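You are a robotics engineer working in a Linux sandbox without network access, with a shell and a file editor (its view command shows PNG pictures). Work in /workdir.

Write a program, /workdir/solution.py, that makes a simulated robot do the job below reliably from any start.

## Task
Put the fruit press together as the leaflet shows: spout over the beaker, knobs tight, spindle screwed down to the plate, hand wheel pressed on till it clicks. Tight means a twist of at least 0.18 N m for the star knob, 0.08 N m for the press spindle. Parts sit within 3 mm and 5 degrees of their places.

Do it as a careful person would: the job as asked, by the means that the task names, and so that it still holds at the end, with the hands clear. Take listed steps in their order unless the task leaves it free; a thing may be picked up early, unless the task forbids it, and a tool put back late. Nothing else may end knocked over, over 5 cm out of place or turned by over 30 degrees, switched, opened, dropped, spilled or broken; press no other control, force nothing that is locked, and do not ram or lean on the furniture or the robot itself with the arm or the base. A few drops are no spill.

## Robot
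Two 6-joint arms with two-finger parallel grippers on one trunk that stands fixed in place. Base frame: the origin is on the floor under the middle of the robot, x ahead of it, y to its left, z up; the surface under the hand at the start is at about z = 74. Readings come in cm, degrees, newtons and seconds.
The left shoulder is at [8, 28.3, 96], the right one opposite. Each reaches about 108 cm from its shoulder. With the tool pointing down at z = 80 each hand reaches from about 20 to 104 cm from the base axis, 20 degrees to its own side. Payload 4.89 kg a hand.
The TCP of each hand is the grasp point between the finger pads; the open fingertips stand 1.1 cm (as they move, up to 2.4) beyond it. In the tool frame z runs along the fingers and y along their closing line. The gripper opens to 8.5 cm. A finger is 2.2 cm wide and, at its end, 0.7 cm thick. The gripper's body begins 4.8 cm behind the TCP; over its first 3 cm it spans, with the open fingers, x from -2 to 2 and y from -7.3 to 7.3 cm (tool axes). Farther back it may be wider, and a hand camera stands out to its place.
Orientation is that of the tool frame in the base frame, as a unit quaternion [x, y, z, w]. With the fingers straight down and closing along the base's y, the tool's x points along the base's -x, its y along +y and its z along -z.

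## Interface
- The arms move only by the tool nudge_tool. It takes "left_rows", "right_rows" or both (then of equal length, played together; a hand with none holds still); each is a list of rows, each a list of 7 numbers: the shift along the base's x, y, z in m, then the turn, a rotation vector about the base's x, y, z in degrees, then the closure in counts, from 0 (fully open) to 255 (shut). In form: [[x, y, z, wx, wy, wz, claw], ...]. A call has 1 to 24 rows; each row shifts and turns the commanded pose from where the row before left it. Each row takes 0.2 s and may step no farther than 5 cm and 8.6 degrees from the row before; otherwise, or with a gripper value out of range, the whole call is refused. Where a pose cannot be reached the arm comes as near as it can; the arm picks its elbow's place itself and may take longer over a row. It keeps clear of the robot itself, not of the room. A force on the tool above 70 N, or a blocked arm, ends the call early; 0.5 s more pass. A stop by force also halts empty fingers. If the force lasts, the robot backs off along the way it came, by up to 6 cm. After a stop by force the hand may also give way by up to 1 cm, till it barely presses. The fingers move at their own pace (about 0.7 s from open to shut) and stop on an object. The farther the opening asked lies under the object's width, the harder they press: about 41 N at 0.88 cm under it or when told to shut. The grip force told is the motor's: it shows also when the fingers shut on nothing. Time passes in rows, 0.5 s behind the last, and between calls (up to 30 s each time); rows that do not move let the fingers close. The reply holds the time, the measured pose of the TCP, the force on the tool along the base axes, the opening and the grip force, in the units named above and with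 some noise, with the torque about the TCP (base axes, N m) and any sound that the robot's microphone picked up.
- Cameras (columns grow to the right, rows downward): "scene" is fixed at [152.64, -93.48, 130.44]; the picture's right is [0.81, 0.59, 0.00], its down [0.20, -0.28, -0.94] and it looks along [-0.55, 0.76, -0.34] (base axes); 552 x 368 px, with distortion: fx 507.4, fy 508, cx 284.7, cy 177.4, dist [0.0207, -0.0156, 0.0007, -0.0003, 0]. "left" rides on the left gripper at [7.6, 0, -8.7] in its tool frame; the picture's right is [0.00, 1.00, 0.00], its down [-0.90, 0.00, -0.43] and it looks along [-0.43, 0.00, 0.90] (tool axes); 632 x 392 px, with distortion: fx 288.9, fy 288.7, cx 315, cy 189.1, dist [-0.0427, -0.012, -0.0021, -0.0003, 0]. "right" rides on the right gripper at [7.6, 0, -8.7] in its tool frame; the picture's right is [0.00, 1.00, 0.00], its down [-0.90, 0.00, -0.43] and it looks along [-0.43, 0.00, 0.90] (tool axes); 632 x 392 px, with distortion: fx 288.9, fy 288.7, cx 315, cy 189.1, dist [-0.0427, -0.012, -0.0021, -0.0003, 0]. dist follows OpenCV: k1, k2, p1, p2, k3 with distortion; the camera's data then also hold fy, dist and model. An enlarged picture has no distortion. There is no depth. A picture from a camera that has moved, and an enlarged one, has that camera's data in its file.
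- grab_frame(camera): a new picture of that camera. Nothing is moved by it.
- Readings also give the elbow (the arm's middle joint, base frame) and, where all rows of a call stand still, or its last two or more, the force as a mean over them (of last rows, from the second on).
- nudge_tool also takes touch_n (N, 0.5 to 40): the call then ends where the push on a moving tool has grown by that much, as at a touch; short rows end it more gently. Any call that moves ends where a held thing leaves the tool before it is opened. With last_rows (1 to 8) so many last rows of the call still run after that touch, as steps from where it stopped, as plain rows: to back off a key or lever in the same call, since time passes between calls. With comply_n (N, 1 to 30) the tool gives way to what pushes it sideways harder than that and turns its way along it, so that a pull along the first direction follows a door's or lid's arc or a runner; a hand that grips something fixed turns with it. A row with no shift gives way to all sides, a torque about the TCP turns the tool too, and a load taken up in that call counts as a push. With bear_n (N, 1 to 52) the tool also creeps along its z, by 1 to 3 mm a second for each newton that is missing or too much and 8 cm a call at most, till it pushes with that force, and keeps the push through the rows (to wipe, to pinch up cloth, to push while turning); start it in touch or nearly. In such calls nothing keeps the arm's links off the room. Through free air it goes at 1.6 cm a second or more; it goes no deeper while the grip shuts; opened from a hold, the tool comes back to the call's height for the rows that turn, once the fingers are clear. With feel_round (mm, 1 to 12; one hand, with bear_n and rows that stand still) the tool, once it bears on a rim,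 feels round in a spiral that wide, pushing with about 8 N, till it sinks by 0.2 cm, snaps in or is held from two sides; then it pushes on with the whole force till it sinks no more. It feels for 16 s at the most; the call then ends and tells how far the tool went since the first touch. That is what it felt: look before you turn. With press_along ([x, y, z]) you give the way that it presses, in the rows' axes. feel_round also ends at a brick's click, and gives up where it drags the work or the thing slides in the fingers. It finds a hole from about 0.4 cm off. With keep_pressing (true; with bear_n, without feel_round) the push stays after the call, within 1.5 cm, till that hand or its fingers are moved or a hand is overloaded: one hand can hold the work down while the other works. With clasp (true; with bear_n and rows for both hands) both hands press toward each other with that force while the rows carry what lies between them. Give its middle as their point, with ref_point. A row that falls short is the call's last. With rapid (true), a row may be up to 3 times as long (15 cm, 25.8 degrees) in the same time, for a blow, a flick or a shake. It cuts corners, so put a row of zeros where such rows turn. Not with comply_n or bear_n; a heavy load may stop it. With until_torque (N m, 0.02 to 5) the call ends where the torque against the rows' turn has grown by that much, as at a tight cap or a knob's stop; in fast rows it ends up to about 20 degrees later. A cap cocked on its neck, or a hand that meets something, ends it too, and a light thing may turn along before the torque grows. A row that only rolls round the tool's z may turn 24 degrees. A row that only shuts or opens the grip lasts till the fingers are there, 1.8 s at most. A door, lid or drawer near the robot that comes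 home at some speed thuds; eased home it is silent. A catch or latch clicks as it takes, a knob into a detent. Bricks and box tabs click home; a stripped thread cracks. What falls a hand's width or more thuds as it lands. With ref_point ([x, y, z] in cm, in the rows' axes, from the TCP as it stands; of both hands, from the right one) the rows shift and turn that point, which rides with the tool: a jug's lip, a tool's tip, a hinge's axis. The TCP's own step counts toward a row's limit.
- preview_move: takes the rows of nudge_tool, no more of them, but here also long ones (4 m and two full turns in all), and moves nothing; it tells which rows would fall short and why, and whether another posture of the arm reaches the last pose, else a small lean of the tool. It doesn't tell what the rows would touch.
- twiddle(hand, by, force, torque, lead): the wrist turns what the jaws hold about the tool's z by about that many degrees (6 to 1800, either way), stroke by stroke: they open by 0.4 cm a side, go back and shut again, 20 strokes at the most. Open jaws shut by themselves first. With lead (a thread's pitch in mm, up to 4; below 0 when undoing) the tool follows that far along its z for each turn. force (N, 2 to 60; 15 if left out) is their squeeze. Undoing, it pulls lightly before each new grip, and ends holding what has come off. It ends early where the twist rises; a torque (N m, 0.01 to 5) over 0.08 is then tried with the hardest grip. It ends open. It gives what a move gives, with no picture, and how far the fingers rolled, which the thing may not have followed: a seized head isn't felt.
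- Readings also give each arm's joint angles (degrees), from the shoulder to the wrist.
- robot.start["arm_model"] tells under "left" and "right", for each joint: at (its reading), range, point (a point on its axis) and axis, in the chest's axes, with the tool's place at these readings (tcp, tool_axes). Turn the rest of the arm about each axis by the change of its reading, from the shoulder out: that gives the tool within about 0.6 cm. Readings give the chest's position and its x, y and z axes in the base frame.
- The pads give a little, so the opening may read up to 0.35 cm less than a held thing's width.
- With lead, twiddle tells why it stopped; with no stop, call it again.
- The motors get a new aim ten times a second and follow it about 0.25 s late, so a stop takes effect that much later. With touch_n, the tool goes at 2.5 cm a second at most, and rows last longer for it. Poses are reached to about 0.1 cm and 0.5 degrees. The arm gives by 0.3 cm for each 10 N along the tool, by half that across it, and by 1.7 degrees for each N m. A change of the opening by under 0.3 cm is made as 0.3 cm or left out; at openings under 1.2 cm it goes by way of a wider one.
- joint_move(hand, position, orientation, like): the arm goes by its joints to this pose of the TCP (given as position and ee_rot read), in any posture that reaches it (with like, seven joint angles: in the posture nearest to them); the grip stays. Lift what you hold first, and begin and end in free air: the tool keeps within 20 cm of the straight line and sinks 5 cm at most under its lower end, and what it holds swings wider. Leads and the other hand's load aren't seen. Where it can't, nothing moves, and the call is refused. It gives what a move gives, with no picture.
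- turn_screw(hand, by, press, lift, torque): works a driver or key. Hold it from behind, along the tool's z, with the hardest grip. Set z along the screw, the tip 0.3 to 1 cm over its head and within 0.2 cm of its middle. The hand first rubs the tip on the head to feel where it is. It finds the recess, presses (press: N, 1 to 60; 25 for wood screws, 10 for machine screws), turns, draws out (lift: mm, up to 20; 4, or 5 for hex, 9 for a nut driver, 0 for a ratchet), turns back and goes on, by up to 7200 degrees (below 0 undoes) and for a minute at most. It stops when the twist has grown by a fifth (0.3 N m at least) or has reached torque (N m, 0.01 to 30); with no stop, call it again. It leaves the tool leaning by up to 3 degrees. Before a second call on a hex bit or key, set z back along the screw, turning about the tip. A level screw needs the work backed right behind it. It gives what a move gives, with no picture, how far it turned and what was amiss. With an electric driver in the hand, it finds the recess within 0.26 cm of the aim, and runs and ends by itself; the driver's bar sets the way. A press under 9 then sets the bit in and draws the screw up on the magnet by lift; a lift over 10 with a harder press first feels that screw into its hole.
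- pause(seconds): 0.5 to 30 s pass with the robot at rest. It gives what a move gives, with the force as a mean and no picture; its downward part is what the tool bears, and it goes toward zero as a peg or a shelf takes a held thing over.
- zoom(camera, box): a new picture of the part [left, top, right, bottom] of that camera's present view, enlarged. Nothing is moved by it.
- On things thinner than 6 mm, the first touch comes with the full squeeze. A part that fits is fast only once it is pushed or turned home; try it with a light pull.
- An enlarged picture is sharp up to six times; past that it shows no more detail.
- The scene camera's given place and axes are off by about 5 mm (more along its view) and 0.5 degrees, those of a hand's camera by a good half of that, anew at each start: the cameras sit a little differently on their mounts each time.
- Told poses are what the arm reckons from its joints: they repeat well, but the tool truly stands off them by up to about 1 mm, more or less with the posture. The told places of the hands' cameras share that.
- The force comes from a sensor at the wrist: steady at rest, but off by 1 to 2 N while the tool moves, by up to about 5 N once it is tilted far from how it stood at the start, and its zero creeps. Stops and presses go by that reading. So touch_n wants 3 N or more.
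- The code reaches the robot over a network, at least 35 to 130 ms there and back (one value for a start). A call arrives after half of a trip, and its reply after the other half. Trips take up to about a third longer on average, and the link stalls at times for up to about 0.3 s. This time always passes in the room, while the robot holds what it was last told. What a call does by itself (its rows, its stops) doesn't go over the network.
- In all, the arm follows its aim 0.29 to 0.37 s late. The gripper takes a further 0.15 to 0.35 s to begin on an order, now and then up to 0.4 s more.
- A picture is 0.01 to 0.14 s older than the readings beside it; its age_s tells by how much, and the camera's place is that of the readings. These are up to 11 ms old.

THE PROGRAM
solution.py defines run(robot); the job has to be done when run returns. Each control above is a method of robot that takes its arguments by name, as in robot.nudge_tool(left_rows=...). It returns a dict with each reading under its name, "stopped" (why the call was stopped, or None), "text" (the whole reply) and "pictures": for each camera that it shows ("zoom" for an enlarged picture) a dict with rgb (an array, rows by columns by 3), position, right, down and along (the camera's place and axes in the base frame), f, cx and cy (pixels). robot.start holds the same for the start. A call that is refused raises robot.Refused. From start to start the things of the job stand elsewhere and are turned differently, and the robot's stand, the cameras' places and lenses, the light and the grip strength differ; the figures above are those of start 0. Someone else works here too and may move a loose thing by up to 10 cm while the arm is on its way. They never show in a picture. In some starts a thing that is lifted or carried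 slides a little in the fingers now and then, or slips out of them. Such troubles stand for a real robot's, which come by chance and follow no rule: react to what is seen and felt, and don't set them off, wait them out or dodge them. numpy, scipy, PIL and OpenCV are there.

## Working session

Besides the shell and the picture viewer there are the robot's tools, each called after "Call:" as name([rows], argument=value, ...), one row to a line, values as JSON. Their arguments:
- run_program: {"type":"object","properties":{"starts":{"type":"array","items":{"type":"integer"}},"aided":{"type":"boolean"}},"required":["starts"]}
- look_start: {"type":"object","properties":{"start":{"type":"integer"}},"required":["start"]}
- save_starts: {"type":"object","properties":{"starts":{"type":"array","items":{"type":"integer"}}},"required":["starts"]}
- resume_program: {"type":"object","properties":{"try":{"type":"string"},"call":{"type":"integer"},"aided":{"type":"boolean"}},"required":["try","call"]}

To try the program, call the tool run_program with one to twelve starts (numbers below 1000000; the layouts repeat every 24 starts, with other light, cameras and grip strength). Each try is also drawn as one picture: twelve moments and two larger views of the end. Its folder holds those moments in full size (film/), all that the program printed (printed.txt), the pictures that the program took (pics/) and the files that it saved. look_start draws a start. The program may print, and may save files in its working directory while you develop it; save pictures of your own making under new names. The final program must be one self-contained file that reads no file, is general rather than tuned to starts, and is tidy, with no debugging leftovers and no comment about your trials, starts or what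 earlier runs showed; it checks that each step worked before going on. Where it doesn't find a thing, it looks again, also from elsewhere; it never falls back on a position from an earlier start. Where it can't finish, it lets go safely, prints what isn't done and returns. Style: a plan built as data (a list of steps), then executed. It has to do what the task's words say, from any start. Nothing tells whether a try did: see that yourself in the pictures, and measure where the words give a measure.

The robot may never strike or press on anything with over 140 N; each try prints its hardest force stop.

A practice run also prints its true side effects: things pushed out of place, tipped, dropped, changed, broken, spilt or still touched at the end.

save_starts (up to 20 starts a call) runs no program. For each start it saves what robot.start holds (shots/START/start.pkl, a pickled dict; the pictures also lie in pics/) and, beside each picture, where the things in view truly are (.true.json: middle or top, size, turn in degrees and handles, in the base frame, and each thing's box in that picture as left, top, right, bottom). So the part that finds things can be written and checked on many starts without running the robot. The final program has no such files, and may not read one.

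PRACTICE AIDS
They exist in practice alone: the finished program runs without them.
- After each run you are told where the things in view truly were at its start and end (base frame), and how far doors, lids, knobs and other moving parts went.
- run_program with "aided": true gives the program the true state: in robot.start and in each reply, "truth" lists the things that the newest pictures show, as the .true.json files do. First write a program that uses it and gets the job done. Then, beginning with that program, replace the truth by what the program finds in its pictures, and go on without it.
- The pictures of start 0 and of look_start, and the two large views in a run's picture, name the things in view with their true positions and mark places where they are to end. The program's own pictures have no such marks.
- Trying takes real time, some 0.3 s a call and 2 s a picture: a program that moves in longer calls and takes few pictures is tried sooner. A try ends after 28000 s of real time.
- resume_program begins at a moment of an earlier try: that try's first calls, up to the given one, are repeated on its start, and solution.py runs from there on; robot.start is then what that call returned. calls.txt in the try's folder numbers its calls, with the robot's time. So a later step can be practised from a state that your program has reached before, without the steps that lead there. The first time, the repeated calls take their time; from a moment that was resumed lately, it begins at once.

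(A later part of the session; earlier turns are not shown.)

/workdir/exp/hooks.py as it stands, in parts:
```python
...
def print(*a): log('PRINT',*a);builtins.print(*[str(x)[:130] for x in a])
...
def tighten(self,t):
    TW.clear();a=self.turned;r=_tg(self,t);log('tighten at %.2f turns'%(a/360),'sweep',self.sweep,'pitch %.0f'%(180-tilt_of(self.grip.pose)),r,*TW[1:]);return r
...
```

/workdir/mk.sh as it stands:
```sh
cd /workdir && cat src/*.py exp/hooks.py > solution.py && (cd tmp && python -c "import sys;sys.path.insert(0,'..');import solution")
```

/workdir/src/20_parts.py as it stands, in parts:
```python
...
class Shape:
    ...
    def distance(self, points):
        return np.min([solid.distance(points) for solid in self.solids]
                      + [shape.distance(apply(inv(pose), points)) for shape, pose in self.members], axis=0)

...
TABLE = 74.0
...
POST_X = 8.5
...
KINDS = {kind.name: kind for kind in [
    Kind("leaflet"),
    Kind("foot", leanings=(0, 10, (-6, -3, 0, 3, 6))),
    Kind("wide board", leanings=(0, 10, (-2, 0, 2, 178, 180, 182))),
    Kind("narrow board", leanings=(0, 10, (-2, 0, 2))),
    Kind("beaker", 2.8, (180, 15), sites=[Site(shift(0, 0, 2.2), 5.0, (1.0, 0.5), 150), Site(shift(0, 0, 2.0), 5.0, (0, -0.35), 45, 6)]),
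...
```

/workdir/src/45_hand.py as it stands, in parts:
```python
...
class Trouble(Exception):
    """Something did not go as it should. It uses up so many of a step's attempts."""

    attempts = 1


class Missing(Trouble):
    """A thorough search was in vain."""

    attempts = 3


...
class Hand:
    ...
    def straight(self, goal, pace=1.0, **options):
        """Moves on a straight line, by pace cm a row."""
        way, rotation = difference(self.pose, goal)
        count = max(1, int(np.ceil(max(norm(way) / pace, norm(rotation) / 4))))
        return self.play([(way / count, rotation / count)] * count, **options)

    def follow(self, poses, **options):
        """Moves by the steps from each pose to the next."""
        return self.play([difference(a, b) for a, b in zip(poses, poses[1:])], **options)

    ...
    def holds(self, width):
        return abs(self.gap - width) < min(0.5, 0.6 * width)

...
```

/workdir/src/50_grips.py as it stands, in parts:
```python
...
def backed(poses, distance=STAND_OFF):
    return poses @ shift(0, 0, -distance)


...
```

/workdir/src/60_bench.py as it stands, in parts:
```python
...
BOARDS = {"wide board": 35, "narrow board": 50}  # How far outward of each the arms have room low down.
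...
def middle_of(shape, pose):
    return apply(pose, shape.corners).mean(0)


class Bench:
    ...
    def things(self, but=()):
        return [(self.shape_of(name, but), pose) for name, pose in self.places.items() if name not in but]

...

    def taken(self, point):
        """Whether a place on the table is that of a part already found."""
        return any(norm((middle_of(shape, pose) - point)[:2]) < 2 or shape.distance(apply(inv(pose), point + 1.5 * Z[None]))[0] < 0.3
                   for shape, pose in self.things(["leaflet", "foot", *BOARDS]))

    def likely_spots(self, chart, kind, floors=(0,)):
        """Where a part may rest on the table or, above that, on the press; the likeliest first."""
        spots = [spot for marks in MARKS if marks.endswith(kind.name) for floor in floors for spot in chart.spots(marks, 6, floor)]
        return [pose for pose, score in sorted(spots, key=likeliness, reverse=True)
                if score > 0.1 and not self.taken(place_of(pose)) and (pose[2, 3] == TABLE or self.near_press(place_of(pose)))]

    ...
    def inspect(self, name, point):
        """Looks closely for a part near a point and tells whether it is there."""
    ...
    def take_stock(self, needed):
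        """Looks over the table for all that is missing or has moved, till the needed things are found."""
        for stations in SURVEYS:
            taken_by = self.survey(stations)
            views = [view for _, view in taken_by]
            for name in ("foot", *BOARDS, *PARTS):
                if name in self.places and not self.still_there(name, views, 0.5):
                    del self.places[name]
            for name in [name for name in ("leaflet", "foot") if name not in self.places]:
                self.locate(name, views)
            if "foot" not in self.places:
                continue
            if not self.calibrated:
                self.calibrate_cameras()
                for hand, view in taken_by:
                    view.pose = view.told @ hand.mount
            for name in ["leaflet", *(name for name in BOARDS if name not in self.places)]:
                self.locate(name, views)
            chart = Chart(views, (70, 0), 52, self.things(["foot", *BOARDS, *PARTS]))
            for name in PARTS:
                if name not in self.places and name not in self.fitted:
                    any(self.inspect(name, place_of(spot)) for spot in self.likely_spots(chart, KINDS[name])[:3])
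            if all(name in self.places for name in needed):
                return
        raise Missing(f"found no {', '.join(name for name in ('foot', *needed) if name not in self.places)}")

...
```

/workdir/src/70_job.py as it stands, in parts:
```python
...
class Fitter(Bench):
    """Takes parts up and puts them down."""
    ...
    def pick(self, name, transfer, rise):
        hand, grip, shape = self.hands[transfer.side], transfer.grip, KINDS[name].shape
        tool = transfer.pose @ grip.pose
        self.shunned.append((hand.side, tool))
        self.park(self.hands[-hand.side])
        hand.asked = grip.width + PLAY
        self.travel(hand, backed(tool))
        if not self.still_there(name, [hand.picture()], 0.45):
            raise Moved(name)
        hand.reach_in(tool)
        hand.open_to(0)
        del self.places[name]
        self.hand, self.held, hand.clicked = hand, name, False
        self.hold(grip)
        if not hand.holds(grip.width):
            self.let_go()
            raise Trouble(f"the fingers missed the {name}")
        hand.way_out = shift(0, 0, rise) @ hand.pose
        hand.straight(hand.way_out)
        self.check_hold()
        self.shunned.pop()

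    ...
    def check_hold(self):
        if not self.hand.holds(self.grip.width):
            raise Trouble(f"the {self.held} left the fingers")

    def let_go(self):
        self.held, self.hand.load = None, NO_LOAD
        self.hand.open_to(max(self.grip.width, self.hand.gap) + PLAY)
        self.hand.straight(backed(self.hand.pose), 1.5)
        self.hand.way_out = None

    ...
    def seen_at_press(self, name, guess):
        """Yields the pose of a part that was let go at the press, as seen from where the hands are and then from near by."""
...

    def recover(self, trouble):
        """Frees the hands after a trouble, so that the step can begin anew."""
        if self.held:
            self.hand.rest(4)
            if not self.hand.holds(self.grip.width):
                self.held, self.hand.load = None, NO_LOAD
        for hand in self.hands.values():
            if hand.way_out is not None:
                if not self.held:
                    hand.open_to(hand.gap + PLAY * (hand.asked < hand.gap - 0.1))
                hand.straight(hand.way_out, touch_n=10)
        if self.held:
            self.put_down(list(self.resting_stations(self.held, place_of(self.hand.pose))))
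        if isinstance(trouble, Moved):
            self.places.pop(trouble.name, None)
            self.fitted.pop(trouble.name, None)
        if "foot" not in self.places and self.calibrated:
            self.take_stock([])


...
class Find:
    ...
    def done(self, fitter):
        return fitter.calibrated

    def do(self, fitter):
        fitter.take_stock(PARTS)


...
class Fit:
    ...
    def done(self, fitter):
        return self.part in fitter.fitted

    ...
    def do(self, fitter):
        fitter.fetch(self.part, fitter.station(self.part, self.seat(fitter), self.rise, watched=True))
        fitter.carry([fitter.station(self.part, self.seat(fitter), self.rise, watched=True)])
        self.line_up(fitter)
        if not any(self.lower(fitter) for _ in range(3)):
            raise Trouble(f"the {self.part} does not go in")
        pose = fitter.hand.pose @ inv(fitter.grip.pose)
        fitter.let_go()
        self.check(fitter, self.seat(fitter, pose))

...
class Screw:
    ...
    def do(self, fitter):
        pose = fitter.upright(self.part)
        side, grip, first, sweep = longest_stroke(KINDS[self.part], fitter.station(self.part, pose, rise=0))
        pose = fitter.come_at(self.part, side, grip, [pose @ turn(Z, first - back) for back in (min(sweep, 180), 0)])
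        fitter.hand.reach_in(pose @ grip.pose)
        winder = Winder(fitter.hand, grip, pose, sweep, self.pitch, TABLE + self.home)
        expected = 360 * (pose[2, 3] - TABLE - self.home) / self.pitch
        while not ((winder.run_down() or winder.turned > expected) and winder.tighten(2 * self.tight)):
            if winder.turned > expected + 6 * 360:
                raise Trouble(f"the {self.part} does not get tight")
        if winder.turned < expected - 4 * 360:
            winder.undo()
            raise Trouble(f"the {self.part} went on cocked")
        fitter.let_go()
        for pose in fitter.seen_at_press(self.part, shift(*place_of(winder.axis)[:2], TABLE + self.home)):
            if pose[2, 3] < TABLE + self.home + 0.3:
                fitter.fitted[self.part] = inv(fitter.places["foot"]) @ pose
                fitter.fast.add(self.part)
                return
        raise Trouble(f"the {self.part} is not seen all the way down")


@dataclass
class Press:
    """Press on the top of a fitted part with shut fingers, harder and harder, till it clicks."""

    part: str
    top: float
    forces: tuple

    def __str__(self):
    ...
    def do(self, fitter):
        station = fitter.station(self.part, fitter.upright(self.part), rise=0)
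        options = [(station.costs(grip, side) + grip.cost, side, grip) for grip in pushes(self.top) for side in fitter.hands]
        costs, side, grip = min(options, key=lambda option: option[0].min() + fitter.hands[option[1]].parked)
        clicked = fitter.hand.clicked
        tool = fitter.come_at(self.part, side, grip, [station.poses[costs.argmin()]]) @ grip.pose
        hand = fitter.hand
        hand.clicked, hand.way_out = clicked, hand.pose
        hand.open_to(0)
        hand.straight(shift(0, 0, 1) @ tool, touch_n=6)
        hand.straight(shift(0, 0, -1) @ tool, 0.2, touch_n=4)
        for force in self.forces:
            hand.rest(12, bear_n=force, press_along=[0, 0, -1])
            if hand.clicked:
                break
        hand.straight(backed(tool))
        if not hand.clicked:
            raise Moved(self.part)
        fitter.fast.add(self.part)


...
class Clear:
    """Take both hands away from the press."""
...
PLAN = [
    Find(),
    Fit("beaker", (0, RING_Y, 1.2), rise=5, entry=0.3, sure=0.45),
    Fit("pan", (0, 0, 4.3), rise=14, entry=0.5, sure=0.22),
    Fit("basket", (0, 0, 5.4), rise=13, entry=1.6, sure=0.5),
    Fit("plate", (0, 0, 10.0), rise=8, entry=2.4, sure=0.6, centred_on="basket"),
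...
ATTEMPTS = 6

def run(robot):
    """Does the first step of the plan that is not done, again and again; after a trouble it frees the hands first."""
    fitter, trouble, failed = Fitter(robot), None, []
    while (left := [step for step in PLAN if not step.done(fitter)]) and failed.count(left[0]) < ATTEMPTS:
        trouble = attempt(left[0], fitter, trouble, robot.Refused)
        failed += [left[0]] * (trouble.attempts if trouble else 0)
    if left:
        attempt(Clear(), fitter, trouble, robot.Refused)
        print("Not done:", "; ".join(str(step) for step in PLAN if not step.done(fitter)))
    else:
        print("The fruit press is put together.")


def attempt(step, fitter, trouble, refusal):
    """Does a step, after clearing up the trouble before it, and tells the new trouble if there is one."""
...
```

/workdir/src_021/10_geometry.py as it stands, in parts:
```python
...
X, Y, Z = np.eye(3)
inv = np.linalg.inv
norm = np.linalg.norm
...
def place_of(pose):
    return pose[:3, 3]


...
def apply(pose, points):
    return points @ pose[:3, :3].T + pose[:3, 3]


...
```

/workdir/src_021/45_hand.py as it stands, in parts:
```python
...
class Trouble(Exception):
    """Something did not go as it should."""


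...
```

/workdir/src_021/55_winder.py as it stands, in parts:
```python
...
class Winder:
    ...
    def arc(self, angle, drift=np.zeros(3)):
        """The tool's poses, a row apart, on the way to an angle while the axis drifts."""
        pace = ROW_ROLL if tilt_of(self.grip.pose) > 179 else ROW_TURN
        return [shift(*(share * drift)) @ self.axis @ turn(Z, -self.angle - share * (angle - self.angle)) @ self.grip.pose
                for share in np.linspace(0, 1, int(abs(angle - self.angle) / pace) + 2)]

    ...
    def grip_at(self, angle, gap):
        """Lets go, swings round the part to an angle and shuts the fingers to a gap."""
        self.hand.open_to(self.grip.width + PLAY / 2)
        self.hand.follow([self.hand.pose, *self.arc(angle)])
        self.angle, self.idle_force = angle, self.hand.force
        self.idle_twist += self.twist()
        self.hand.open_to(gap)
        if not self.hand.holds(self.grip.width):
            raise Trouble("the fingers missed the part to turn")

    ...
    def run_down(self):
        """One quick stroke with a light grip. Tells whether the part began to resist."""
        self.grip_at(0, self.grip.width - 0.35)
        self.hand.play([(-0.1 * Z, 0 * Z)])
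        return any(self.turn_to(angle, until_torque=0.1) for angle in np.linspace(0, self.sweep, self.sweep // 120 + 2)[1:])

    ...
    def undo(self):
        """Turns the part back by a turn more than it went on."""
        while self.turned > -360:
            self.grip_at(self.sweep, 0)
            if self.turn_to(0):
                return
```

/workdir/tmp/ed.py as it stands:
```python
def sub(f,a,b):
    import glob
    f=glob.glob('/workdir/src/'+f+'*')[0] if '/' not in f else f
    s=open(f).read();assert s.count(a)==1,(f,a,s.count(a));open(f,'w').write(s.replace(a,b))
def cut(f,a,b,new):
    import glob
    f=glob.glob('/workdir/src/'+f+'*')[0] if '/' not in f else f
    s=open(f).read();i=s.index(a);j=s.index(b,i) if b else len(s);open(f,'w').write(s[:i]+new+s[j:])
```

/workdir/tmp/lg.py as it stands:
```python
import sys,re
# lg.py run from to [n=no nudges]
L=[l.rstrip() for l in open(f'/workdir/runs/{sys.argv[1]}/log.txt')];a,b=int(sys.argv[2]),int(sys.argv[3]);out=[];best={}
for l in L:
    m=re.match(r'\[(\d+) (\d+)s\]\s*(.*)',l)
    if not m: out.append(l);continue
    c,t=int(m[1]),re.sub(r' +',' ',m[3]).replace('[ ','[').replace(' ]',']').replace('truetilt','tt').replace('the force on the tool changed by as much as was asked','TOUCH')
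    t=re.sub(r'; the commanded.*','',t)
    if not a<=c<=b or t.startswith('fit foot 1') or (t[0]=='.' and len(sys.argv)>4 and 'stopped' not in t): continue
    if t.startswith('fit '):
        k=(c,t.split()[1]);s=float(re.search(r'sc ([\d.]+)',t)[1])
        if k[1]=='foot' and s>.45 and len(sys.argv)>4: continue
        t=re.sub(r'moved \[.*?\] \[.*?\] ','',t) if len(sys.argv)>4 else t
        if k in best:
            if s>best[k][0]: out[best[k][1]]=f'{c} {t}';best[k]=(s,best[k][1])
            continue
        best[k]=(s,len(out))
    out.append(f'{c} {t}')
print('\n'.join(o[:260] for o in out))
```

```bash
cd /workdir && cp -r src src_023 && cd tmp && python - <<'E'
from ed import *
sub('55','''        self.hand.follow([self.hand.pose, *self.arc(angle)])
''','''        poses = self.arc(angle)
        self.hand.follow([self.hand.pose, *poses])
        if norm(place_of(poses[-1]) - place_of(self.hand.pose)) > 0.1:
            self.hand.straight(poses[-1])
''')
sub('60','''    def taken(self, point):
        """Whether a place on the table is that of a part already found."""
        return any(norm((middle_of(shape, pose) - point)[:2]) < 2 or shape.distance(apply(inv(pose), point + 1.5 * Z[None]))[0] < 0.3
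                   for shape, pose in self.things(["leaflet", "foot", *BOARDS]))
''','''    def taken(self, kind, point):
        """Whether a place is that of a loose part already found, or of a fitted one of this kind."""
        twins = [(kind.shape, self.places["foot"] @ pose) for part, pose in self.fitted.items() if KINDS[part] is kind]
        return any(norm((middle_of(shape, pose) - point)[:2]) < 2 or shape.distance(apply(inv(pose), point + 1.5 * Z[None]))[0] < 0.3
                   for shape, pose in self.things(["leaflet", "foot", *BOARDS]) + twins)
''')
sub('60','self.taken(place_of(pose))','self.taken(kind, place_of(pose))')
sub('60','''                    any(self.inspect(name, place_of(spot)) for spot in self.likely_spots(chart, KINDS[name])[:3])
''','''                    points = [place_of(spot) for spot in self.likely_spots(chart, KINDS[name])[:3]]
                    if self.fitted:
                        points += [apply(self.places["foot"], np.array([x, 0, 12])) for x in (0, POST_X, -POST_X)]
                    any(self.inspect(name, point) for point in points)
''')
sub('70','''        hand.straight(hand.way_out)
        self.check_hold()
''','''        if hand.straight(hand.way_out, touch_n=12) and hand.holds(grip.width):
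            self.let_go()
            raise Trouble(f"the {name} is caught")
        self.check_hold()
''')
sub('70','''    def recover(self, trouble):
        """Frees the hands after a trouble, so that the step can begin anew."""
''','''    def recover(self):
        """Frees the hands of what a trouble has left in them, so that a step can begin anew."""
''')
sub('70','''                hand.straight(hand.way_out, touch_n=10)
''','''                hand.straight(hand.way_out, touch_n=10)
                hand.way_out = None
''')
sub('70','''        if isinstance(trouble, Moved):
            self.places.pop(trouble.name, None)
            self.fitted.pop(trouble.name, None)
''','')
cut('70','''        expected = 360 * (pose[2, 3]''','''        fitter.let_go()
        for pose in fitter.seen_at_press(self.part, shift''','''        try:
            self.wind(winder)
        finally:
            fitter.fitted[self.part][2, 3] = winder.axis[2, 3] - TABLE
''')
sub('70','''        raise Trouble(f"the {self.part} is not seen all the way down")
''','''        raise Trouble(f"the {self.part} is not seen all the way down")

    def wind(self, winder):
        expected = 360 * (winder.axis[2, 3] - winder.lowest) / self.pitch
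        while not ((winder.run_down() or winder.turned > expected) and winder.tighten(2 * self.tight)):
            if winder.turned > expected + 6 * 360:
                raise Trouble(f"the {self.part} does not get tight")
        if winder.turned < expected - 4 * 360:
            winder.undo()
            raise Trouble(f"the {self.part} went on cocked")
''')
sub('70','''        hand.straight(backed(tool))
        if not''','''        hand.straight(backed(tool))
        hand.way_out = None
        if not''')
cut('70','def run(robot):',None,'''def attempt(step, fitter, refusal):
    """Tries a step, and tells how many of its attempts a trouble has used up."""
    try:
        fitter.recover()
        step.do(fitter)
    except (Trouble, refusal) as trouble:
        print(f"{step}: {trouble}")
        if isinstance(trouble, Moved):
            fitter.places.pop(trouble.name, None)
            fitter.fitted.pop(trouble.name, None)
        return 3 if isinstance(trouble, Missing) else 1
    return 0


def run(robot):
    """Does the first step of the plan that is not done, again and again."""
    fitter, failed = Fitter(robot), []
    while (left := [step for step in PLAN if not step.done(fitter)]) and failed.count(left[0]) < ATTEMPTS:
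        failed += [left[0]] * attempt(left[0], fitter, robot.Refused)
    if left:
        attempt(Clear(), fitter, robot.Refused)
        print("Not done:", "; ".join(str(step) for step in PLAN if not step.done(fitter)))
    else:
        print("The fruit press is put together.")
''')
sub('45','''    """Something did not go as it should. It uses up so many of a step's attempts."""

    attempts = 1
''','''    """Something did not go as it should."""
''')
sub('45','''    """A thorough search was in vain."""

    attempts = 3
''','''    """A thorough search was in vain."""
''')
E
cd .. && sh mk.sh && grep -h "tighten" runs/023_start{0,2,4,11,17,21}/log.txt | grep True | cut -c1-200; grep -c "leant" runs/023*/log.txt
```

```text
[380 625s] tighten at 7.07 turns sweep 330 pitch 0 True 0.26 0.33 0.34 0.37 0.46 0.6 0.64 0.62
[494 809s] tighten at 6.01 turns sweep 330 pitch 0 True 0.01 0.03 0.07 -0.07 0.12 -0.01 0.1 0.15 0.21 0.42 0.39 0.52 0.47 0.63 0.72 0.7
[639 1043s] tighten at 8.11 turns sweep 330 pitch 0 True 0.09 0.09 0.12 0.12 0.14 0.14 0.14 0.35 0.33 0.48
[342 542s] tighten at 6.07 turns sweep 330 pitch 0 True 0.31 0.28 0.49 0.49 0.45 0.68 0.74 0.67
[444 706s] tighten at 6.03 turns sweep 315 pitch 0 True 0.46 0.47 0.61 0.56 0.5 0.41 0.31 0.15 0.49
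[545 867s] tighten at 5.99 turns sweep 315 pitch 0 True 0.08 0.11 0.11 0.14 0.16 0.15 0.34 0.37 0.33
[403 648s] tighten at 6.48 turns sweep 330 pitch 0 True 0.28 0.2 0.28 0.39 0.58 0.64 0.71 0.69
[518 825s] tighten at 6.03 turns sweep 330 pitch 0 True 0.41 0.39 0.42 0.33 0.23 0.49 0.48 0.6 0.63
[619 979s] tighten at 5.99 turns sweep 315 pitch 0 True 0.06 0.08 0.1 0.11 0.13 0.16 0.16 0.15 0.42 0.6
[342 551s] tighten at 6.03 turns sweep 330 pitch 0 True 0.31 0.37 0.25 0.24 0.31 0.43 0.49 0.62 0.6
[451 723s] tighten at 6.03 turns sweep 315 pitch 0 True 0.07 0.08 0.1 0.22 0.25 0.33 0.25 0.18 0.29 0.37 0.46 0.51 0.55 0.39 0.63
[550 883s] tighten at 5.98 turns sweep 330 pitch 0 True 0.09 0.11 0.16 0.13 0.14 0.5 0.4 0.33
[342 548s] tighten at 6.03 turns sweep 330 pitch 0 True 0.1 0.13 0.18 0.24 0.28 0.39 0.43 0.35 0.2 0.42 0.48 0.61 0.67
[564 940s] tighten at 6.01 turns sweep 75 pitch 15 True 0.33 0.43 0.38 0.32 0.36 0.48 0.57 0.61 0.48
[664 1118s] tighten at 6.00 turns sweep 330 pitch 0 True 0.05 0.06 0.08 0.1 0.11 0.14 0.15 0.14 0.56 0.51
[373 634s] tighten at 7.08 turns sweep 315 pitch 0 True 0.19 0.22 0.18 0.36 0.34 0.42 0.54 0.55 0.47 0.41
[481 808s] tighten at 6.03 turns sweep 315 pitch 0 True 0.06 -0.01 0.04 0.13 0.03 0.14 0.13 0.19 0.27 0.42 0.49 0.54 0.6 0.66 0.71
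[584 990s] tighten at 6.00 turns sweep 330 pitch 0 True 0.05 0.07 0.08 0.09 0.12 0.14 0.13 0.14 0.31 0.45 0.61
runs/023_start0/log.txt:0
runs/023_start10/log.txt:0
runs/023_start11/log.txt:0
runs/023_start17/log.txt:0
runs/023_start2/log.txt:0
runs/023_start20/log.txt:0
runs/023_start21/log.txt:0
runs/023_start4/log.txt:0
```

Call:
run_program(starts=[1,3,5,6,7,8,12,15], aided=true)

```text
start 1: the program ran to its end; ended at 1103 s after 682 calls; force stops 0; side effects: none; picture: runs/024_start1/film.png
truly, at the start (base frame, cm): fruit press foot middle [78.0, -4.0, 82.2], turned 90.0 degrees; juice beaker middle [91.5, 23.5, 76.5], turned -77.0 degrees; juice pan middle [67.9, -28.8, 76.1], turned 2.0 degrees; press basket middle [91.6, -24.4, 78.3], turned 86.0 degrees; pressing plate middle [72.5, 13.0, 76.4], turned -88.0 degrees; cross beam middle [64.4, 21.2, 76.3], turned 91.0 degrees; star knob middle [85.3, 14.9, 75.8], turned -129.0 degrees; star knob middle [94.4, 29.7, 75.0], turned 168.0 degrees; press spindle middle [84.4, 22.3, 76.0], turned -72.0 degrees; hand wheel middle [72.6, 27.2, 76.2], turned 91.0 degrees; fruit press leaflet middle [48.7, -10.4, 87.3], turned 91.0 degrees; press beam board middle [77.2, 21.5, 75.6], turned 91.0 degrees; press basket board middle [78.0, -25.5, 74.4], turned 90.0 degrees; kitchen scale tare button middle [64.4, 64.5, 91.9], slid to -0.0 (shut 0.0, open 0.2); tub of oat flakes middle [44.0, 68.0, 96.0], turned -90.0 degrees; kitchen scale middle [73.0, 70.0, 90.9], turned -90.0 degrees
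truly, at the end (base frame, cm): fruit press foot middle [78.0, -4.0, 82.2], turned 90.0 degrees; juice beaker middle [84.5, -4.0, 76.9], turned -64.0 degrees; juice pan middle [76.3, -4.0, 79.6], turned 90.0 degrees; press basket middle [74.8, -4.1, 82.9], turned 138.0 degrees; pressing plate middle [74.7, -4.2, 85.6], turned -80.0 degrees; cross beam middle [74.6, -4.0, 88.7], turned -90.0 degrees; star knob middle [74.6, 4.5, 90.4], turned -121.0 degrees; star knob middle [74.7, -12.5, 90.4], turned 127.0 degrees; press spindle middle [74.6, -4.0, 91.3], turned 123.0 degrees; hand wheel middle [74.6, -4.0, 95.7], turned 98.0 degrees; press beam board middle [77.2, 21.5, 75.6], turned 91.0 degrees; press basket board middle [78.0, -25.5, 74.4], turned 90.0 degrees; kitchen scale tare button middle [64.4, 64.5, 91.9], slid to -0.0 (shut 0.0, open 0.2)
truly, parts that move: kitchen scale tare button slides from 0 (shut) to 2 (open) mm: -0 at the start, -0 to -0 on the way, -0 at the end
fit the plate: the left hand did not arrive (stopped in row 1 (left hand): the held thing left the tool; the commanded pose is now
fit the beam: the left hand did not arrive (stopped in row 5 (left hand): the held thing left the tool; the commanded pose is now 
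The fruit press is put together.

start 3: the program ran to its end; ended at 1019 s after 607 calls; force stops 0; side effects: none; picture: runs/024_start3/film.png
truly, at the start (base frame, cm): fruit press foot middle [83.0, -4.0, 82.2], turned 90.0 degrees; juice beaker middle [106.9, 23.9, 75.7], turned 35.0 degrees; juice pan middle [74.7, -30.9, 76.1], turned -73.0 degrees; press basket middle [95.4, -31.7, 78.3], turned 102.0 degrees; pressing plate middle [78.5, 15.5, 76.4], turned 90.0 degrees; cross beam middle [70.2, 21.0, 76.3], turned 90.0 degrees; star knob middle [87.3, 11.6, 75.8], turned 130.0 degrees; star knob middle [87.5, 28.2, 75.8], turned 90.0 degrees; press spindle middle [87.3, 18.1, 76.0], turned -154.0 degrees; hand wheel middle [78.5, 26.8, 76.2], turned 90.0 degrees; fruit press leaflet middle [53.4, -2.9, 87.3], turned 88.0 degrees; press basket board middle [83.0, -25.5, 74.4], turned 90.0 degrees
truly, at the end (base frame, cm): fruit press foot middle [83.0, -4.0, 82.2], turned 90.0 degrees; juice beaker middle [89.7, -4.1, 76.9], turned -26.0 degrees; juice pan middle [81.3, -4.0, 79.6], turned 89.0 degrees; press basket middle [79.7, -4.0, 82.9], turned 154.0 degrees; pressing plate middle [79.9, -4.0, 85.6], turned 103.0 degrees; cross beam middle [79.8, -3.9, 88.7], turned 90.0 degrees; star knob middle [79.7, -12.5, 90.4], turned 131.0 degrees; star knob middle [79.7, 4.5, 90.4], turned 63.0 degrees; press spindle middle [79.8, -3.9, 91.3], turned 122.0 degrees; hand wheel middle [79.8, -3.9, 95.7], turned 75.0 degrees; press beam board middle [83.0, 21.0, 75.6], turned 90.0 degrees; press basket board middle [83.0, -25.5, 74.4], turned 90.0 degrees; kitchen scale tare button middle [69.4, 64.5, 91.9], slid to -0.0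 (shut 0.0, open 0.2)
truly, parts that move: kitchen scale tare button slides from 0 (shut) to 2 (open) mm: -0 at the start, -0 to -0 on the way, -0 at the end
The fruit press is put together.

start 5: the program ran to its end; ended at 936 s after 587 calls; force stops 0; side effects: none; picture: runs/024_start5/film.png
truly, at the start (base frame, cm): fruit press foot middle [73.8, 5.1, 82.2], turned 87.0 degrees; juice beaker middle [84.5, 39.8, 76.5], turned 126.0 degrees; juice pan middle [68.8, -18.1, 76.1], turned -178.0 degrees; press basket middle [84.5, -19.6, 78.3], turned 31.0 degrees; pressing plate middle [67.4, 24.3, 76.4], turned -87.0 degrees; cross beam middle [59.9, 31.0, 76.3], turned 91.0 degrees; star knob middle [79.0, 21.3, 75.8], turned -25.0 degrees; star knob middle [94.5, 31.9, 75.0], turned -19.0 degrees; press spindle middle [76.7, 31.3, 78.9], turned 91.0 degrees; hand wheel middle [73.8, 41.9, 76.2], turned 120.0 degrees; press beam board middle [72.7, 31.2, 75.6], turned 91.0 degrees; kitchen scale tare button middle [59.4, 74.5, 91.9], slid to -0.0 (shut 0.0, open 0.2); fruit press leaflet middle [43.4, 14.9, 87.3], turned 95.0 degrees; press basket board middle [73.0, -15.5, 74.4], turned 90.0 degrees; kitchen scale middle [68.0, 80.0, 90.9], turned -90.0 degrees; tub of oat flakes middle [39.0, 78.0, 96.0], turned -90.0 degrees
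truly, at the end (base frame, cm): fruit press foot middle [73.7, 5.0, 82.2], turned 87.0 degrees; juice beaker middle [80.4, 4.6, 76.9], turned 119.0 degrees; juice pan middle [72.1, 5.1, 79.6], turned 87.0 degrees; press basket middle [70.4, 5.3, 82.9], turned 68.0 degrees; pressing plate middle [70.4, 5.1, 85.6], turned -84.0 degrees; cross beam middle [70.5, 5.2, 88.7], turned -93.0 degrees; star knob middle [70.9, 13.7, 90.4], turned -64.0 degrees; star knob middle [70.0, -3.3, 90.4], turned -59.0 degrees; press spindle middle [70.5, 5.2, 91.3], turned 87.0 degrees; hand wheel middle [70.5, 5.2, 95.7], turned 107.0 degrees; press beam board middle [72.7, 31.2, 75.6], turned 91.0 degrees; press basket board middle [73.0, -15.5, 74.4], turned 90.0 degrees; kitchen scale tare button middle [59.4, 74.5, 91.9], slid to -0.0 (shut 0.0, open 0.2)
truly, parts that move: kitchen scale tare button slides from 0 (shut) to 2 (open) mm: -0 at the start, -0 to -0 on the way, -0 at the end
The fruit press is put together.

start 6: the program ran to its end; ended at 1023 s after 619 calls; force stops 0; side effects: none; picture: runs/024_start6/film.png
truly, at the start (base frame, cm): fruit press foot middle [83.6, -4.3, 82.2], turned 87.0 degrees; juice beaker middle [97.3, 33.4, 76.2], turned 175.0 degrees; juice pan middle [76.6, -25.5, 76.1], turned 90.0 degrees; press basket middle [93.4, -29.4, 78.3], turned -92.0 degrees; pressing plate middle [78.5, 15.5, 76.4], turned 90.0 degrees; cross beam middle [70.2, 21.0, 76.3], turned 90.0 degrees; star knob middle [88.5, 12.4, 75.8], turned -53.0 degrees; star knob middle [87.5, 28.2, 75.8], turned 90.0 degrees; press spindle middle [87.0, 21.0, 78.9], turned 90.0 degrees; hand wheel middle [79.6, 30.8, 76.2], turned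 83.0 degrees; fruit press leaflet middle [53.4, 4.6, 87.3], turned 85.0 degrees; kitchen scale tare button middle [69.4, 64.5, 91.9], slid to -0.0 (shut 0.0, open 0.2); press beam board middle [83.0, 21.0, 75.6], turned 90.0 degrees; tub of oat flakes middle [49.0, 68.0, 96.0], turned -90.0 degrees; press basket board middle [83.0, -25.5, 74.4], turned 90.0 degrees
truly, at the end (base frame, cm): fruit press foot middle [83.5, -4.4, 82.2], turned 87.0 degrees; juice beaker middle [90.1, -4.6, 76.9], turned 58.0 degrees; juice pan middle [81.9, -4.2, 79.6], turned 84.0 degrees; press basket middle [80.3, -4.0, 82.9], turned -42.0 degrees; pressing plate middle [80.2, -4.1, 85.6], turned 103.0 degrees; cross beam middle [80.2, -4.1, 88.7], turned -93.0 degrees; star knob middle [79.7, -12.6, 90.4], turned -60.0 degrees; star knob middle [80.7, 4.3, 90.4], turned 38.0 degrees; press spindle middle [80.2, -4.1, 91.3], turned 85.0 degrees; hand wheel middle [80.2, -4.1, 95.7], turned 17.0 degrees; press beam board middle [83.0, 21.0, 75.6], turned 90.0 degrees; press basket board middle [82.9, -25.5, 74.4], turned 90.0 degrees; kitchen scale tare button middle [69.4, 64.5, 91.9], slid to -0.0 (shut 0.0, open 0.2)
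truly, parts that move: kitchen scale tare button slides from 0 (shut) to 2 (open) mm: -0 at the start, -0 to -0 on the way, -0 at the end
The fruit press is put together.

start 7: the program ran to its end; ended at 966 s after 595 calls; force stops 0; side effects: none; picture: runs/024_start7/film.png
truly, at the start (base frame, cm): fruit press foot middle [73.0, 1.0, 82.2], turned 90.0 degrees; juice beaker middle [90.9, 27.9, 75.7], turned -84.0 degrees; juice pan middle [64.4, -25.9, 76.1], turned -173.0 degrees; press basket middle [86.3, -18.1, 78.3], turned -159.0 degrees; pressing plate middle [67.4, 19.2, 76.4], turned 93.0 degrees; cross beam middle [58.8, 24.3, 76.3], turned 93.0 degrees; star knob middle [81.6, 18.5, 75.8], turned -58.0 degrees; star knob middle [79.5, 32.6, 75.8], turned 3.0 degrees; press spindle middle [75.5, 19.2, 76.0], turned 70.0 degrees; hand wheel middle [69.9, 31.1, 76.2], turned -167.0 degrees; press basket board middle [73.0, -20.5, 74.4], turned 90.0 degrees; press beam board middle [71.6, 24.9, 75.6], turned 93.0 degrees; fruit press leaflet middle [44.0, 1.0, 87.3], turned 90.0 degrees
truly, at the end (base frame, cm): fruit press foot middle [73.0, 1.0, 82.2], turned 90.0 degrees; juice beaker middle [79.7, 0.9, 76.9], turned -81.0 degrees; juice pan middle [71.3, 0.9, 79.6], turned 89.0 degrees; press basket middle [69.7, 1.0, 82.9], turned -117.0 degrees; pressing plate middle [69.8, 1.0, 85.6], turned 101.0 degrees; cross beam middle [69.7, 1.0, 88.7], turned 89.0 degrees; star knob middle [69.7, 9.5, 90.4], turned -98.0 degrees; star knob middle [69.6, -7.5, 90.4], turned -28.0 degrees; press spindle middle [69.7, 1.0, 91.3], turned 65.0 degrees; hand wheel middle [69.7, 1.0, 95.7], turned -168.0 degrees; press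 beam board middle [71.6, 24.8, 75.6], turned 93.0 degrees; press basket board middle [73.0, -20.5, 74.4], turned 90.0 degrees; kitchen scale tare button middle [59.4, 69.5, 91.9], slid to -0.0 (shut 0.0, open 0.2)
truly, parts that move: kitchen scale tare button slides from 0 (shut) to 2 (open) mm: -0 at the start, -0 to -0 on the way, -0 at the end
The fruit press is put together.

start 8: the program ran to its end; ended at 431 s after 263 calls; force stops 0; side effects: press knob1 is still touched; picture: runs/024_start8/film.png
truly, at the start (base frame, cm): fruit press foot middle [78.4, 0.2, 82.2], turned 95.0 degrees; juice beaker middle [102.2, 26.6, 75.7], turned -165.0 degrees; juice pan middle [71.6, -20.5, 76.1], turned 90.0 degrees; press basket middle [92.5, -25.9, 78.3], turned 143.0 degrees; pressing plate middle [72.2, 21.5, 76.4], turned 87.0 degrees; cross beam middle [64.2, 27.4, 76.3], turned 87.0 degrees; star knob middle [87.1, 17.6, 75.8], turned -63.0 degrees; star knob middle [84.0, 31.5, 75.8], turned -44.0 degrees; press spindle middle [81.2, 20.3, 76.0], turned -19.0 degrees; hand wheel middle [73.1, 36.0, 76.2], turned 160.0 degrees; fruit press leaflet middle [49.1, -9.5, 87.3], turned 91.0 degrees; press beam board middle [77.0, 26.7, 75.6], turned 87.0 degrees; press basket board middle [78.0, -20.5, 74.4], turned 90.0 degrees; kitchen scale tare button middle [64.4, 69.5, 91.9], slid to -0.0 (shut 0.0, open 0.2)
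truly, at the end (base frame, cm): fruit press foot middle [78.4, 0.2, 82.2], turned 95.0 degrees; juice beaker middle [85.1, 0.7, 76.9], turned -154.0 degrees; juice pan middle [76.7, 0.0, 79.6], turned 95.0 degrees; press basket middle [75.3, -0.1, 82.9], turned -167.0 degrees; pressing plate middle [75.2, -0.3, 85.6], turned 96.0 degrees; cross beam middle [75.2, -0.1, 88.7], turned -85.0 degrees; star knob middle [87.1, 17.6, 75.8], turned -63.0 degrees; star knob middle [74.6, 8.7, 94.1], turned -45.0 degrees; press spindle middle [81.1, 20.1, 76.0], turned -70.0 degrees; hand wheel middle [73.1, 36.0, 76.2], turned 160.0 degrees; press beam board middle [77.0, 26.7, 75.6], turned 87.0 degrees; fruit press leaflet middle [49.1, -9.5, 87.3], turned 91.0 degrees; press basket board middle [78.0, -20.5, 74.4], turned 90.0 degrees
truly, parts that move: kitchen scale tare button slides from 0 (shut) to 2 (open) mm: -0 at the start, -0 to -0 on the way, -0 at the end
fit the first knob: the foot is not where it was seen
of(self.hand.pose))))
                  ~~~~^^^^^^^^^^^^^^^^^^^^^^^^^^^^^^^^^^^^^^^^^^^^^^^^^^^^^^^^^^^^
  File "solution.py", line 1503, in resting_stations
    for point in self.free_spots(name):
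                 ~~~~~~~~~~~~~~~^^^^^^
  File "solution.py", line 1466, in free_spots
    foot, spots = place_of(self.places["foot"]), []
                           ~~~~~~~~~~~^^^^^^^^
KeyError: 'foot'

start 12: the program ran to its end; ended at 984 s after 616 calls; force stops 0; side effects: none; picture: runs/024_start12/film.png
truly, at the start (base frame, cm): fruit press foot middle [78.0, 1.0, 82.2], turned 90.0 degrees; juice beaker middle [83.6, 34.9, 76.5], turned -141.0 degrees; juice pan middle [71.6, -20.5, 76.1], turned 90.0 degrees; press basket middle [90.9, -18.6, 78.3], turned -62.0 degrees; pressing plate middle [73.5, 20.5, 76.4], turned 90.0 degrees; cross beam middle [65.2, 26.0, 76.3], turned 90.0 degrees; star knob middle [84.5, 15.2, 75.8], turned -101.0 degrees; star knob middle [107.1, 28.2, 75.0], turned 164.0 degrees; press spindle middle [84.9, 20.8, 76.0], turned -39.0 degrees; hand wheel middle [73.5, 31.8, 76.2], turned 90.0 degrees; fruit press leaflet middle [49.3, -6.3, 87.3], turned 89.0 degrees; press basket board middle [78.0, -20.5, 74.4], turned 90.0 degrees; press beam board middle [78.0, 26.0, 75.6], turned 90.0 degrees; kitchen scale tare button middle [64.4, 69.5, 91.9], slid to -0.0 (shut 0.0, open 0.2)
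truly, at the end (base frame, cm): fruit press foot middle [77.9, 1.0, 82.2], turned 90.0 degrees; juice beaker middle [84.6, 0.9, 76.9], turned -145.0 degrees; juice pan middle [76.2, 1.0, 79.6], turned 90.0 degrees; press basket middle [74.6, 1.0, 82.9], turned -18.0 degrees; pressing plate middle [74.7, 1.0, 85.6], turned 97.0 degrees; cross beam middle [74.7, 1.0, 88.7], turned 90.0 degrees; star knob middle [74.7, 9.5, 90.4], turned -117.0 degrees; star knob middle [74.6, -7.5, 90.4], turned 153.0 degrees; press spindle middle [74.7, 1.0, 91.3], turned 110.0 degrees; hand wheel middle [74.7, 1.0, 95.7], turned 89.0 degrees; press beam board middle [78.0, 26.0, 75.6], turned 90.0 degrees; press basket board middle [77.9, -20.5, 74.4], turned 90.0 degrees; kitchen scale tare button middle [64.4, 69.5, 91.9], slid to -0.0 (shut 0.0, open 0.2)
truly, parts that move: kitchen scale tare button slides from 0 (shut) to 2 (open) mm: -0 at the start, -0 to -0 on the way, -0 at the end
The fruit press is put together.

start 15: the program ran to its end; ended at 1050 s after 658 calls; force stops 0; side effects: none; picture: runs/024_start15/film.png
truly, at the start (base frame, cm): fruit press foot middle [83.0, -4.0, 82.2], turned 90.0 degrees; juice beaker middle [94.0, 24.4, 76.5], turned 83.0 degrees; juice pan middle [76.8, -25.1, 76.1], turned -179.0 degrees; press basket middle [93.1, -24.9, 78.3], turned 104.0 degrees; pressing plate middle [77.0, 17.5, 76.4], turned 83.0 degrees; cross beam middle [69.5, 24.1, 76.3], turned 83.0 degrees; star knob middle [89.6, 15.7, 75.8], turned -34.0 degrees; star knob middle [108.6, 20.7, 75.0], turned 161.0 degrees; press spindle middle [86.1, 21.9, 78.9], turned 83.0 degrees; hand wheel middle [84.2, 31.6, 76.2],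 turned 21.0 degrees; press basket board middle [82.4, -25.2, 74.4], turned 91.0 degrees; fruit press leaflet middle [54.0, -4.0, 87.3], turned 90.0 degrees; press beam board middle [82.1, 22.4, 75.6], turned 83.0 degrees
truly, at the end (base frame, cm): fruit press foot middle [83.0, -4.0, 82.2], turned 90.0 degrees; juice beaker middle [89.6, -4.0, 76.9], turned 80.0 degrees; juice pan middle [81.2, -4.0, 79.6], turned 89.0 degrees; press basket middle [79.6, -3.9, 82.9], turned 154.0 degrees; pressing plate middle [79.7, -3.9, 85.6], turned 94.0 degrees; cross beam middle [79.7, -3.9, 88.7], turned -90.0 degrees; star knob middle [79.7, 4.5, 90.4], turned -50.0 degrees; star knob middle [79.7, -12.5, 90.4], turned 101.0 degrees; press spindle middle [79.7, -3.9, 91.3], turned 68.0 degrees; hand wheel middle [79.7, -3.9, 95.7], turned -59.0 degrees; press beam board middle [82.1, 22.4, 75.6], turned 83.0 degrees; press basket board middle [82.4, -25.2, 74.4], turned 91.0 degrees; kitchen scale tare button middle [69.4, 64.5, 91.9], slid to -0.0 (shut 0.0, open 0.2)
truly, parts that move: kitchen scale tare button slides from 0 (shut) to 2 (open) mm: -0 at the start, -0 to -0 on the way, -0 at the end
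fit the wheel: the wheel left the fingers
The fruit press is put together.
```

```bash
cd /workdir/tmp; python lg.py 024_start8 236 263 | cut -c1-190 | tail -32; ls ../runs/024_start8/o026*; for r in ../runs/02[34]*; do echo $(basename $r) $(grep "fit foot 2" $r/log.txt | sed 's/.*sc \([0-9.]*\).*/\1/' | sort -n | head -8); done
```

```text
260 PRINT fit the first knob: the foot is not where it was seen
261 ===== fit the first knob real 660 cpu 90
261 recover
262 . l 4 [74.54 8.64 95.9] g 3.35 48 F [-0.3 0.1 0.7] M [-0.02 -0.04 0.01] q 63.9 15.9
263 . l 1 {'touch_n': 10} [74.54 8.64 95.9] g 3.35 48 F [0.2 0. 0.6] M [0. 0.02 0.01] q 63.9 15.9
263 Traceback (most recent call last):
  File "solution.py", line 2013, in run
    try: _run(robot)
         ~~~~^^^^^^^
  File "solution.py", line 1900, in run
    failed += [left[0]] * attempt(left[0], fitter, robot.Refused)
                          ~~~~~~~^^^^^^^^^^^^^^^^^^^^^^^^^^^^^^^^
  File "solution.py", line 2001, in attempt
    return _attempt(step,fitter,*a)
  File "solution.py", line 1885, in attempt
    fitter.recover()
    ~~~~~~~~~~~~~~^^
  File "solution.py", line 1967, in g
    log(name,*[x if isinstance(x,str) else f'cost {x.cost:.1f} side {x.side} pitch {180-tilt_of(x.grip.pose):.0f} w {x.grip.width} gc {x.grip.cost:.1f}' if isinstance(x,Transfer) else '' for
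                                                                                                                                                                                              
  File "solution.py", line 1659, in recover
    self.put_down(list(self.resting_stations(self.held, place_of(self.hand.pose))))
                  ~~~~^^^^^^^^^^^^^^^^^^^^^^^^^^^^^^^^^^^^^^^^^^^^^^^^^^^^^^^^^^^^
  File "solution.py", line 1503, in resting_stations
    for point in self.free_spots(name):
                 ~~~~~~~~~~~~~~~^^^^^^
  File "solution.py", line 1466, in free_spots
    foot, spots = place_of(self.places["foot"]), []
                           ~~~~~~~~~~~^^^^^^^^
KeyError: 'foot'

263 END real 664 cpu 90
../runs/024_start8/o0260_foot.jpg
023_start0 0.49 0.51 0.53 0.53 0.54 0.55 0.55 0.55
023_start10 0.27 0.51 0.51 0.53 0.54 0.55 0.56 0.56
023_start11 0.53 0.54 0.55 0.64 0.65 0.65 0.65 0.65
023_start17 0.43 0.49 0.52 0.53 0.53 0.54 0.54 0.56
023_start2 0.43 0.44 0.44 0.46 0.47 0.47 0.47 0.47
023_start20
023_start21 0.39 0.39 0.40 0.43 0.45 0.45 0.47 0.47
023_start4 0.43 0.44 0.45 0.46 0.46 0.46 0.46 0.47
024_start1 0.37 0.38 0.39 0.42 0.42 0.43 0.43 0.44
024_start12 0.44 0.46 0.46 0.47 0.48 0.48 0.48 0.49
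024_start15 0.49 0.51 0.51 0.53 0.54 0.54 0.54 0.54
024_start3 0.55 0.55 0.57 0.57 0.57 0.57 0.57 0.58
024_start5 0.51 0.53 0.57 0.58 0.58 0.59 0.59 0.60
024_start6 0.36 0.40 0.40 0.40 0.41 0.43 0.43 0.44
024_start7 0.40 0.43 0.43 0.43 0.44 0.45 0.45 0.46
024_start8 0.32 0.44 0.49 0.50 0.50 0.51 0.52 0.54
```

```bash
cd /workdir/tmp && grep "fit foot 2" ../runs/024_start8/log.txt | cut -c1-150 | tail -5; grep "fit foot 2 sc 0.3" ../runs/024_start{1,6}/log.txt ../runs/023_start21/log.txt | cut -c1-170; cat ovs.py pv.py
```

```text
[223 375s]   fit foot 2 sc 0.51 moved [-0.01 -0.02  0.01] [-0.   -0.    0.05] ERR [0.12 0.09 0.01] truetilt 0 dyaw 1.3
[236 396s]   fit foot 2 sc 0.65 moved [ 0.11  0.28 -0.01] [ 0.   -0.   -0.71] ERR [ 0.24  0.32 -0.01] truetilt 0 dyaw 0.6
[241 400s]   fit foot 2 sc 0.64 moved [ 0.   -0.01 -0.01] [ 0. -0. -0.] ERR [ 0.24  0.31 -0.01] truetilt 0 dyaw 0.6
[248 410s]   fit foot 2 sc 0.57 moved [-0.01 -0.02 -0.  ] [ 0.   -0.   -0.01] ERR [ 0.23  0.29 -0.  ] truetilt 0 dyaw 0.6
[260 427s]   fit foot 2 sc 0.32 moved [ 0.04 -0.25  0.03] [-0.  -0.  -0.3] ERR [0.27 0.03 0.03] truetilt 0 dyaw 0.3
../runs/024_start1/log.txt:[657 1063s]   fit foot 2 sc 0.39 moved [-0.01  0.06 -0.  ] [-0.   -0.    0.01] ERR [-0.03  0.07 -0.  ] truetilt 0 dyaw 0.8
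../runs/024_start1/log.txt:[662 1068s]   fit foot 2 sc 0.37 moved [-0.01  0.01 -0.01] [-0.   -0.    0.18] ERR [-0.04  0.08 -0.01] truetilt 0 dyaw 0.9
../runs/024_start1/log.txt:[670 1082s]   fit foot 2 sc 0.38 moved [0.01 0.01 0.  ] [-0.    0.    0.09] ERR [-0.03  0.1   0.  ] truetilt 0 dyaw 1.0
../runs/024_start6/log.txt:[275 476s]   fit foot 2 sc 0.36 moved [-0.05  0.02  0.06] [-0.    0.    0.58] ERR [-0.19  0.03  0.06] truetilt 0 dyaw 0.7
../runs/023_start21/log.txt:[392 661s]   fit foot 2 sc 0.39 moved [-0.17 -0.07  0.06] [-0.   0.   0.8] ERR [-0.23 -0.06  0.06] truetilt 0 dyaw 1.2
../runs/023_start21/log.txt:[406 678s]   fit foot 2 sc 0.39 moved [-0.02  0.01  0.05] [-0.    0.    0.08] ERR [-0.24 -0.03  0.05] truetilt 0 dyaw 0.5
import sys,glob,cv2,numpy as np
# ovs.py run:call[,call] ...
ims=[]
for a in sys.argv[1:]:
    r,cs=a.split(':')
    for c in cs.split(','):
        f=[f for f in sorted(glob.glob(f'/workdir/runs/{r}/o{int(c):04d}_*.jpg'),key=lambda f:'foot' in f)][0]
        im=cv2.imread(f);o=np.zeros((392,1264,3),np.uint8);o[:,:im.shape[1]]=im[:,:1264];cv2.putText(o,f'{r}:{c}',(3,14),0,.5,(0,255,255));ims.append(o)
cols=1 if len(ims)<3 else 2
ims+=[0*ims[0]]*(-len(ims)%cols)
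cv2.imwrite('/workdir/tmp/m.png',np.vstack([np.hstack(ims[i:i+cols]) for i in range(0,len(ims),cols)]))
import sys,pickle,cv2,numpy as np,glob
# pv.py run:call,call  -> raw pictures
ims=[]
for a in sys.argv[1:]:
    r,cs=a.split(':')
    for c in cs.split(','):
        f=max(f for f in glob.glob(f'/workdir/runs/{r}/v*.pkl') if int(f[-8:-4])<=int(c))
        d=pickle.load(open(f,'rb'));im=cv2.imdecode(d['pic']['rgb'],1)[...,::-1].copy()
        o=np.zeros((632,632,3),np.uint8);o[:im.shape[0],:im.shape[1]]=im[:632,:632];cv2.putText(o,f'{r}:{f[-8:-4]}',(3,14),0,.5,(0,255,255));ims.append(o)
cols=min(3,len(ims)) if len(ims)!=4 else 2
ims+=[0*ims[0]]*(-len(ims)%cols)
cv2.imwrite('/workdir/tmp/m.png',np.vstack([np.hstack(ims[i:i+cols]) for i in range(0,len(ims),cols)]))
```

View /workdir/runs/024_start8/o0260_foot.jpg

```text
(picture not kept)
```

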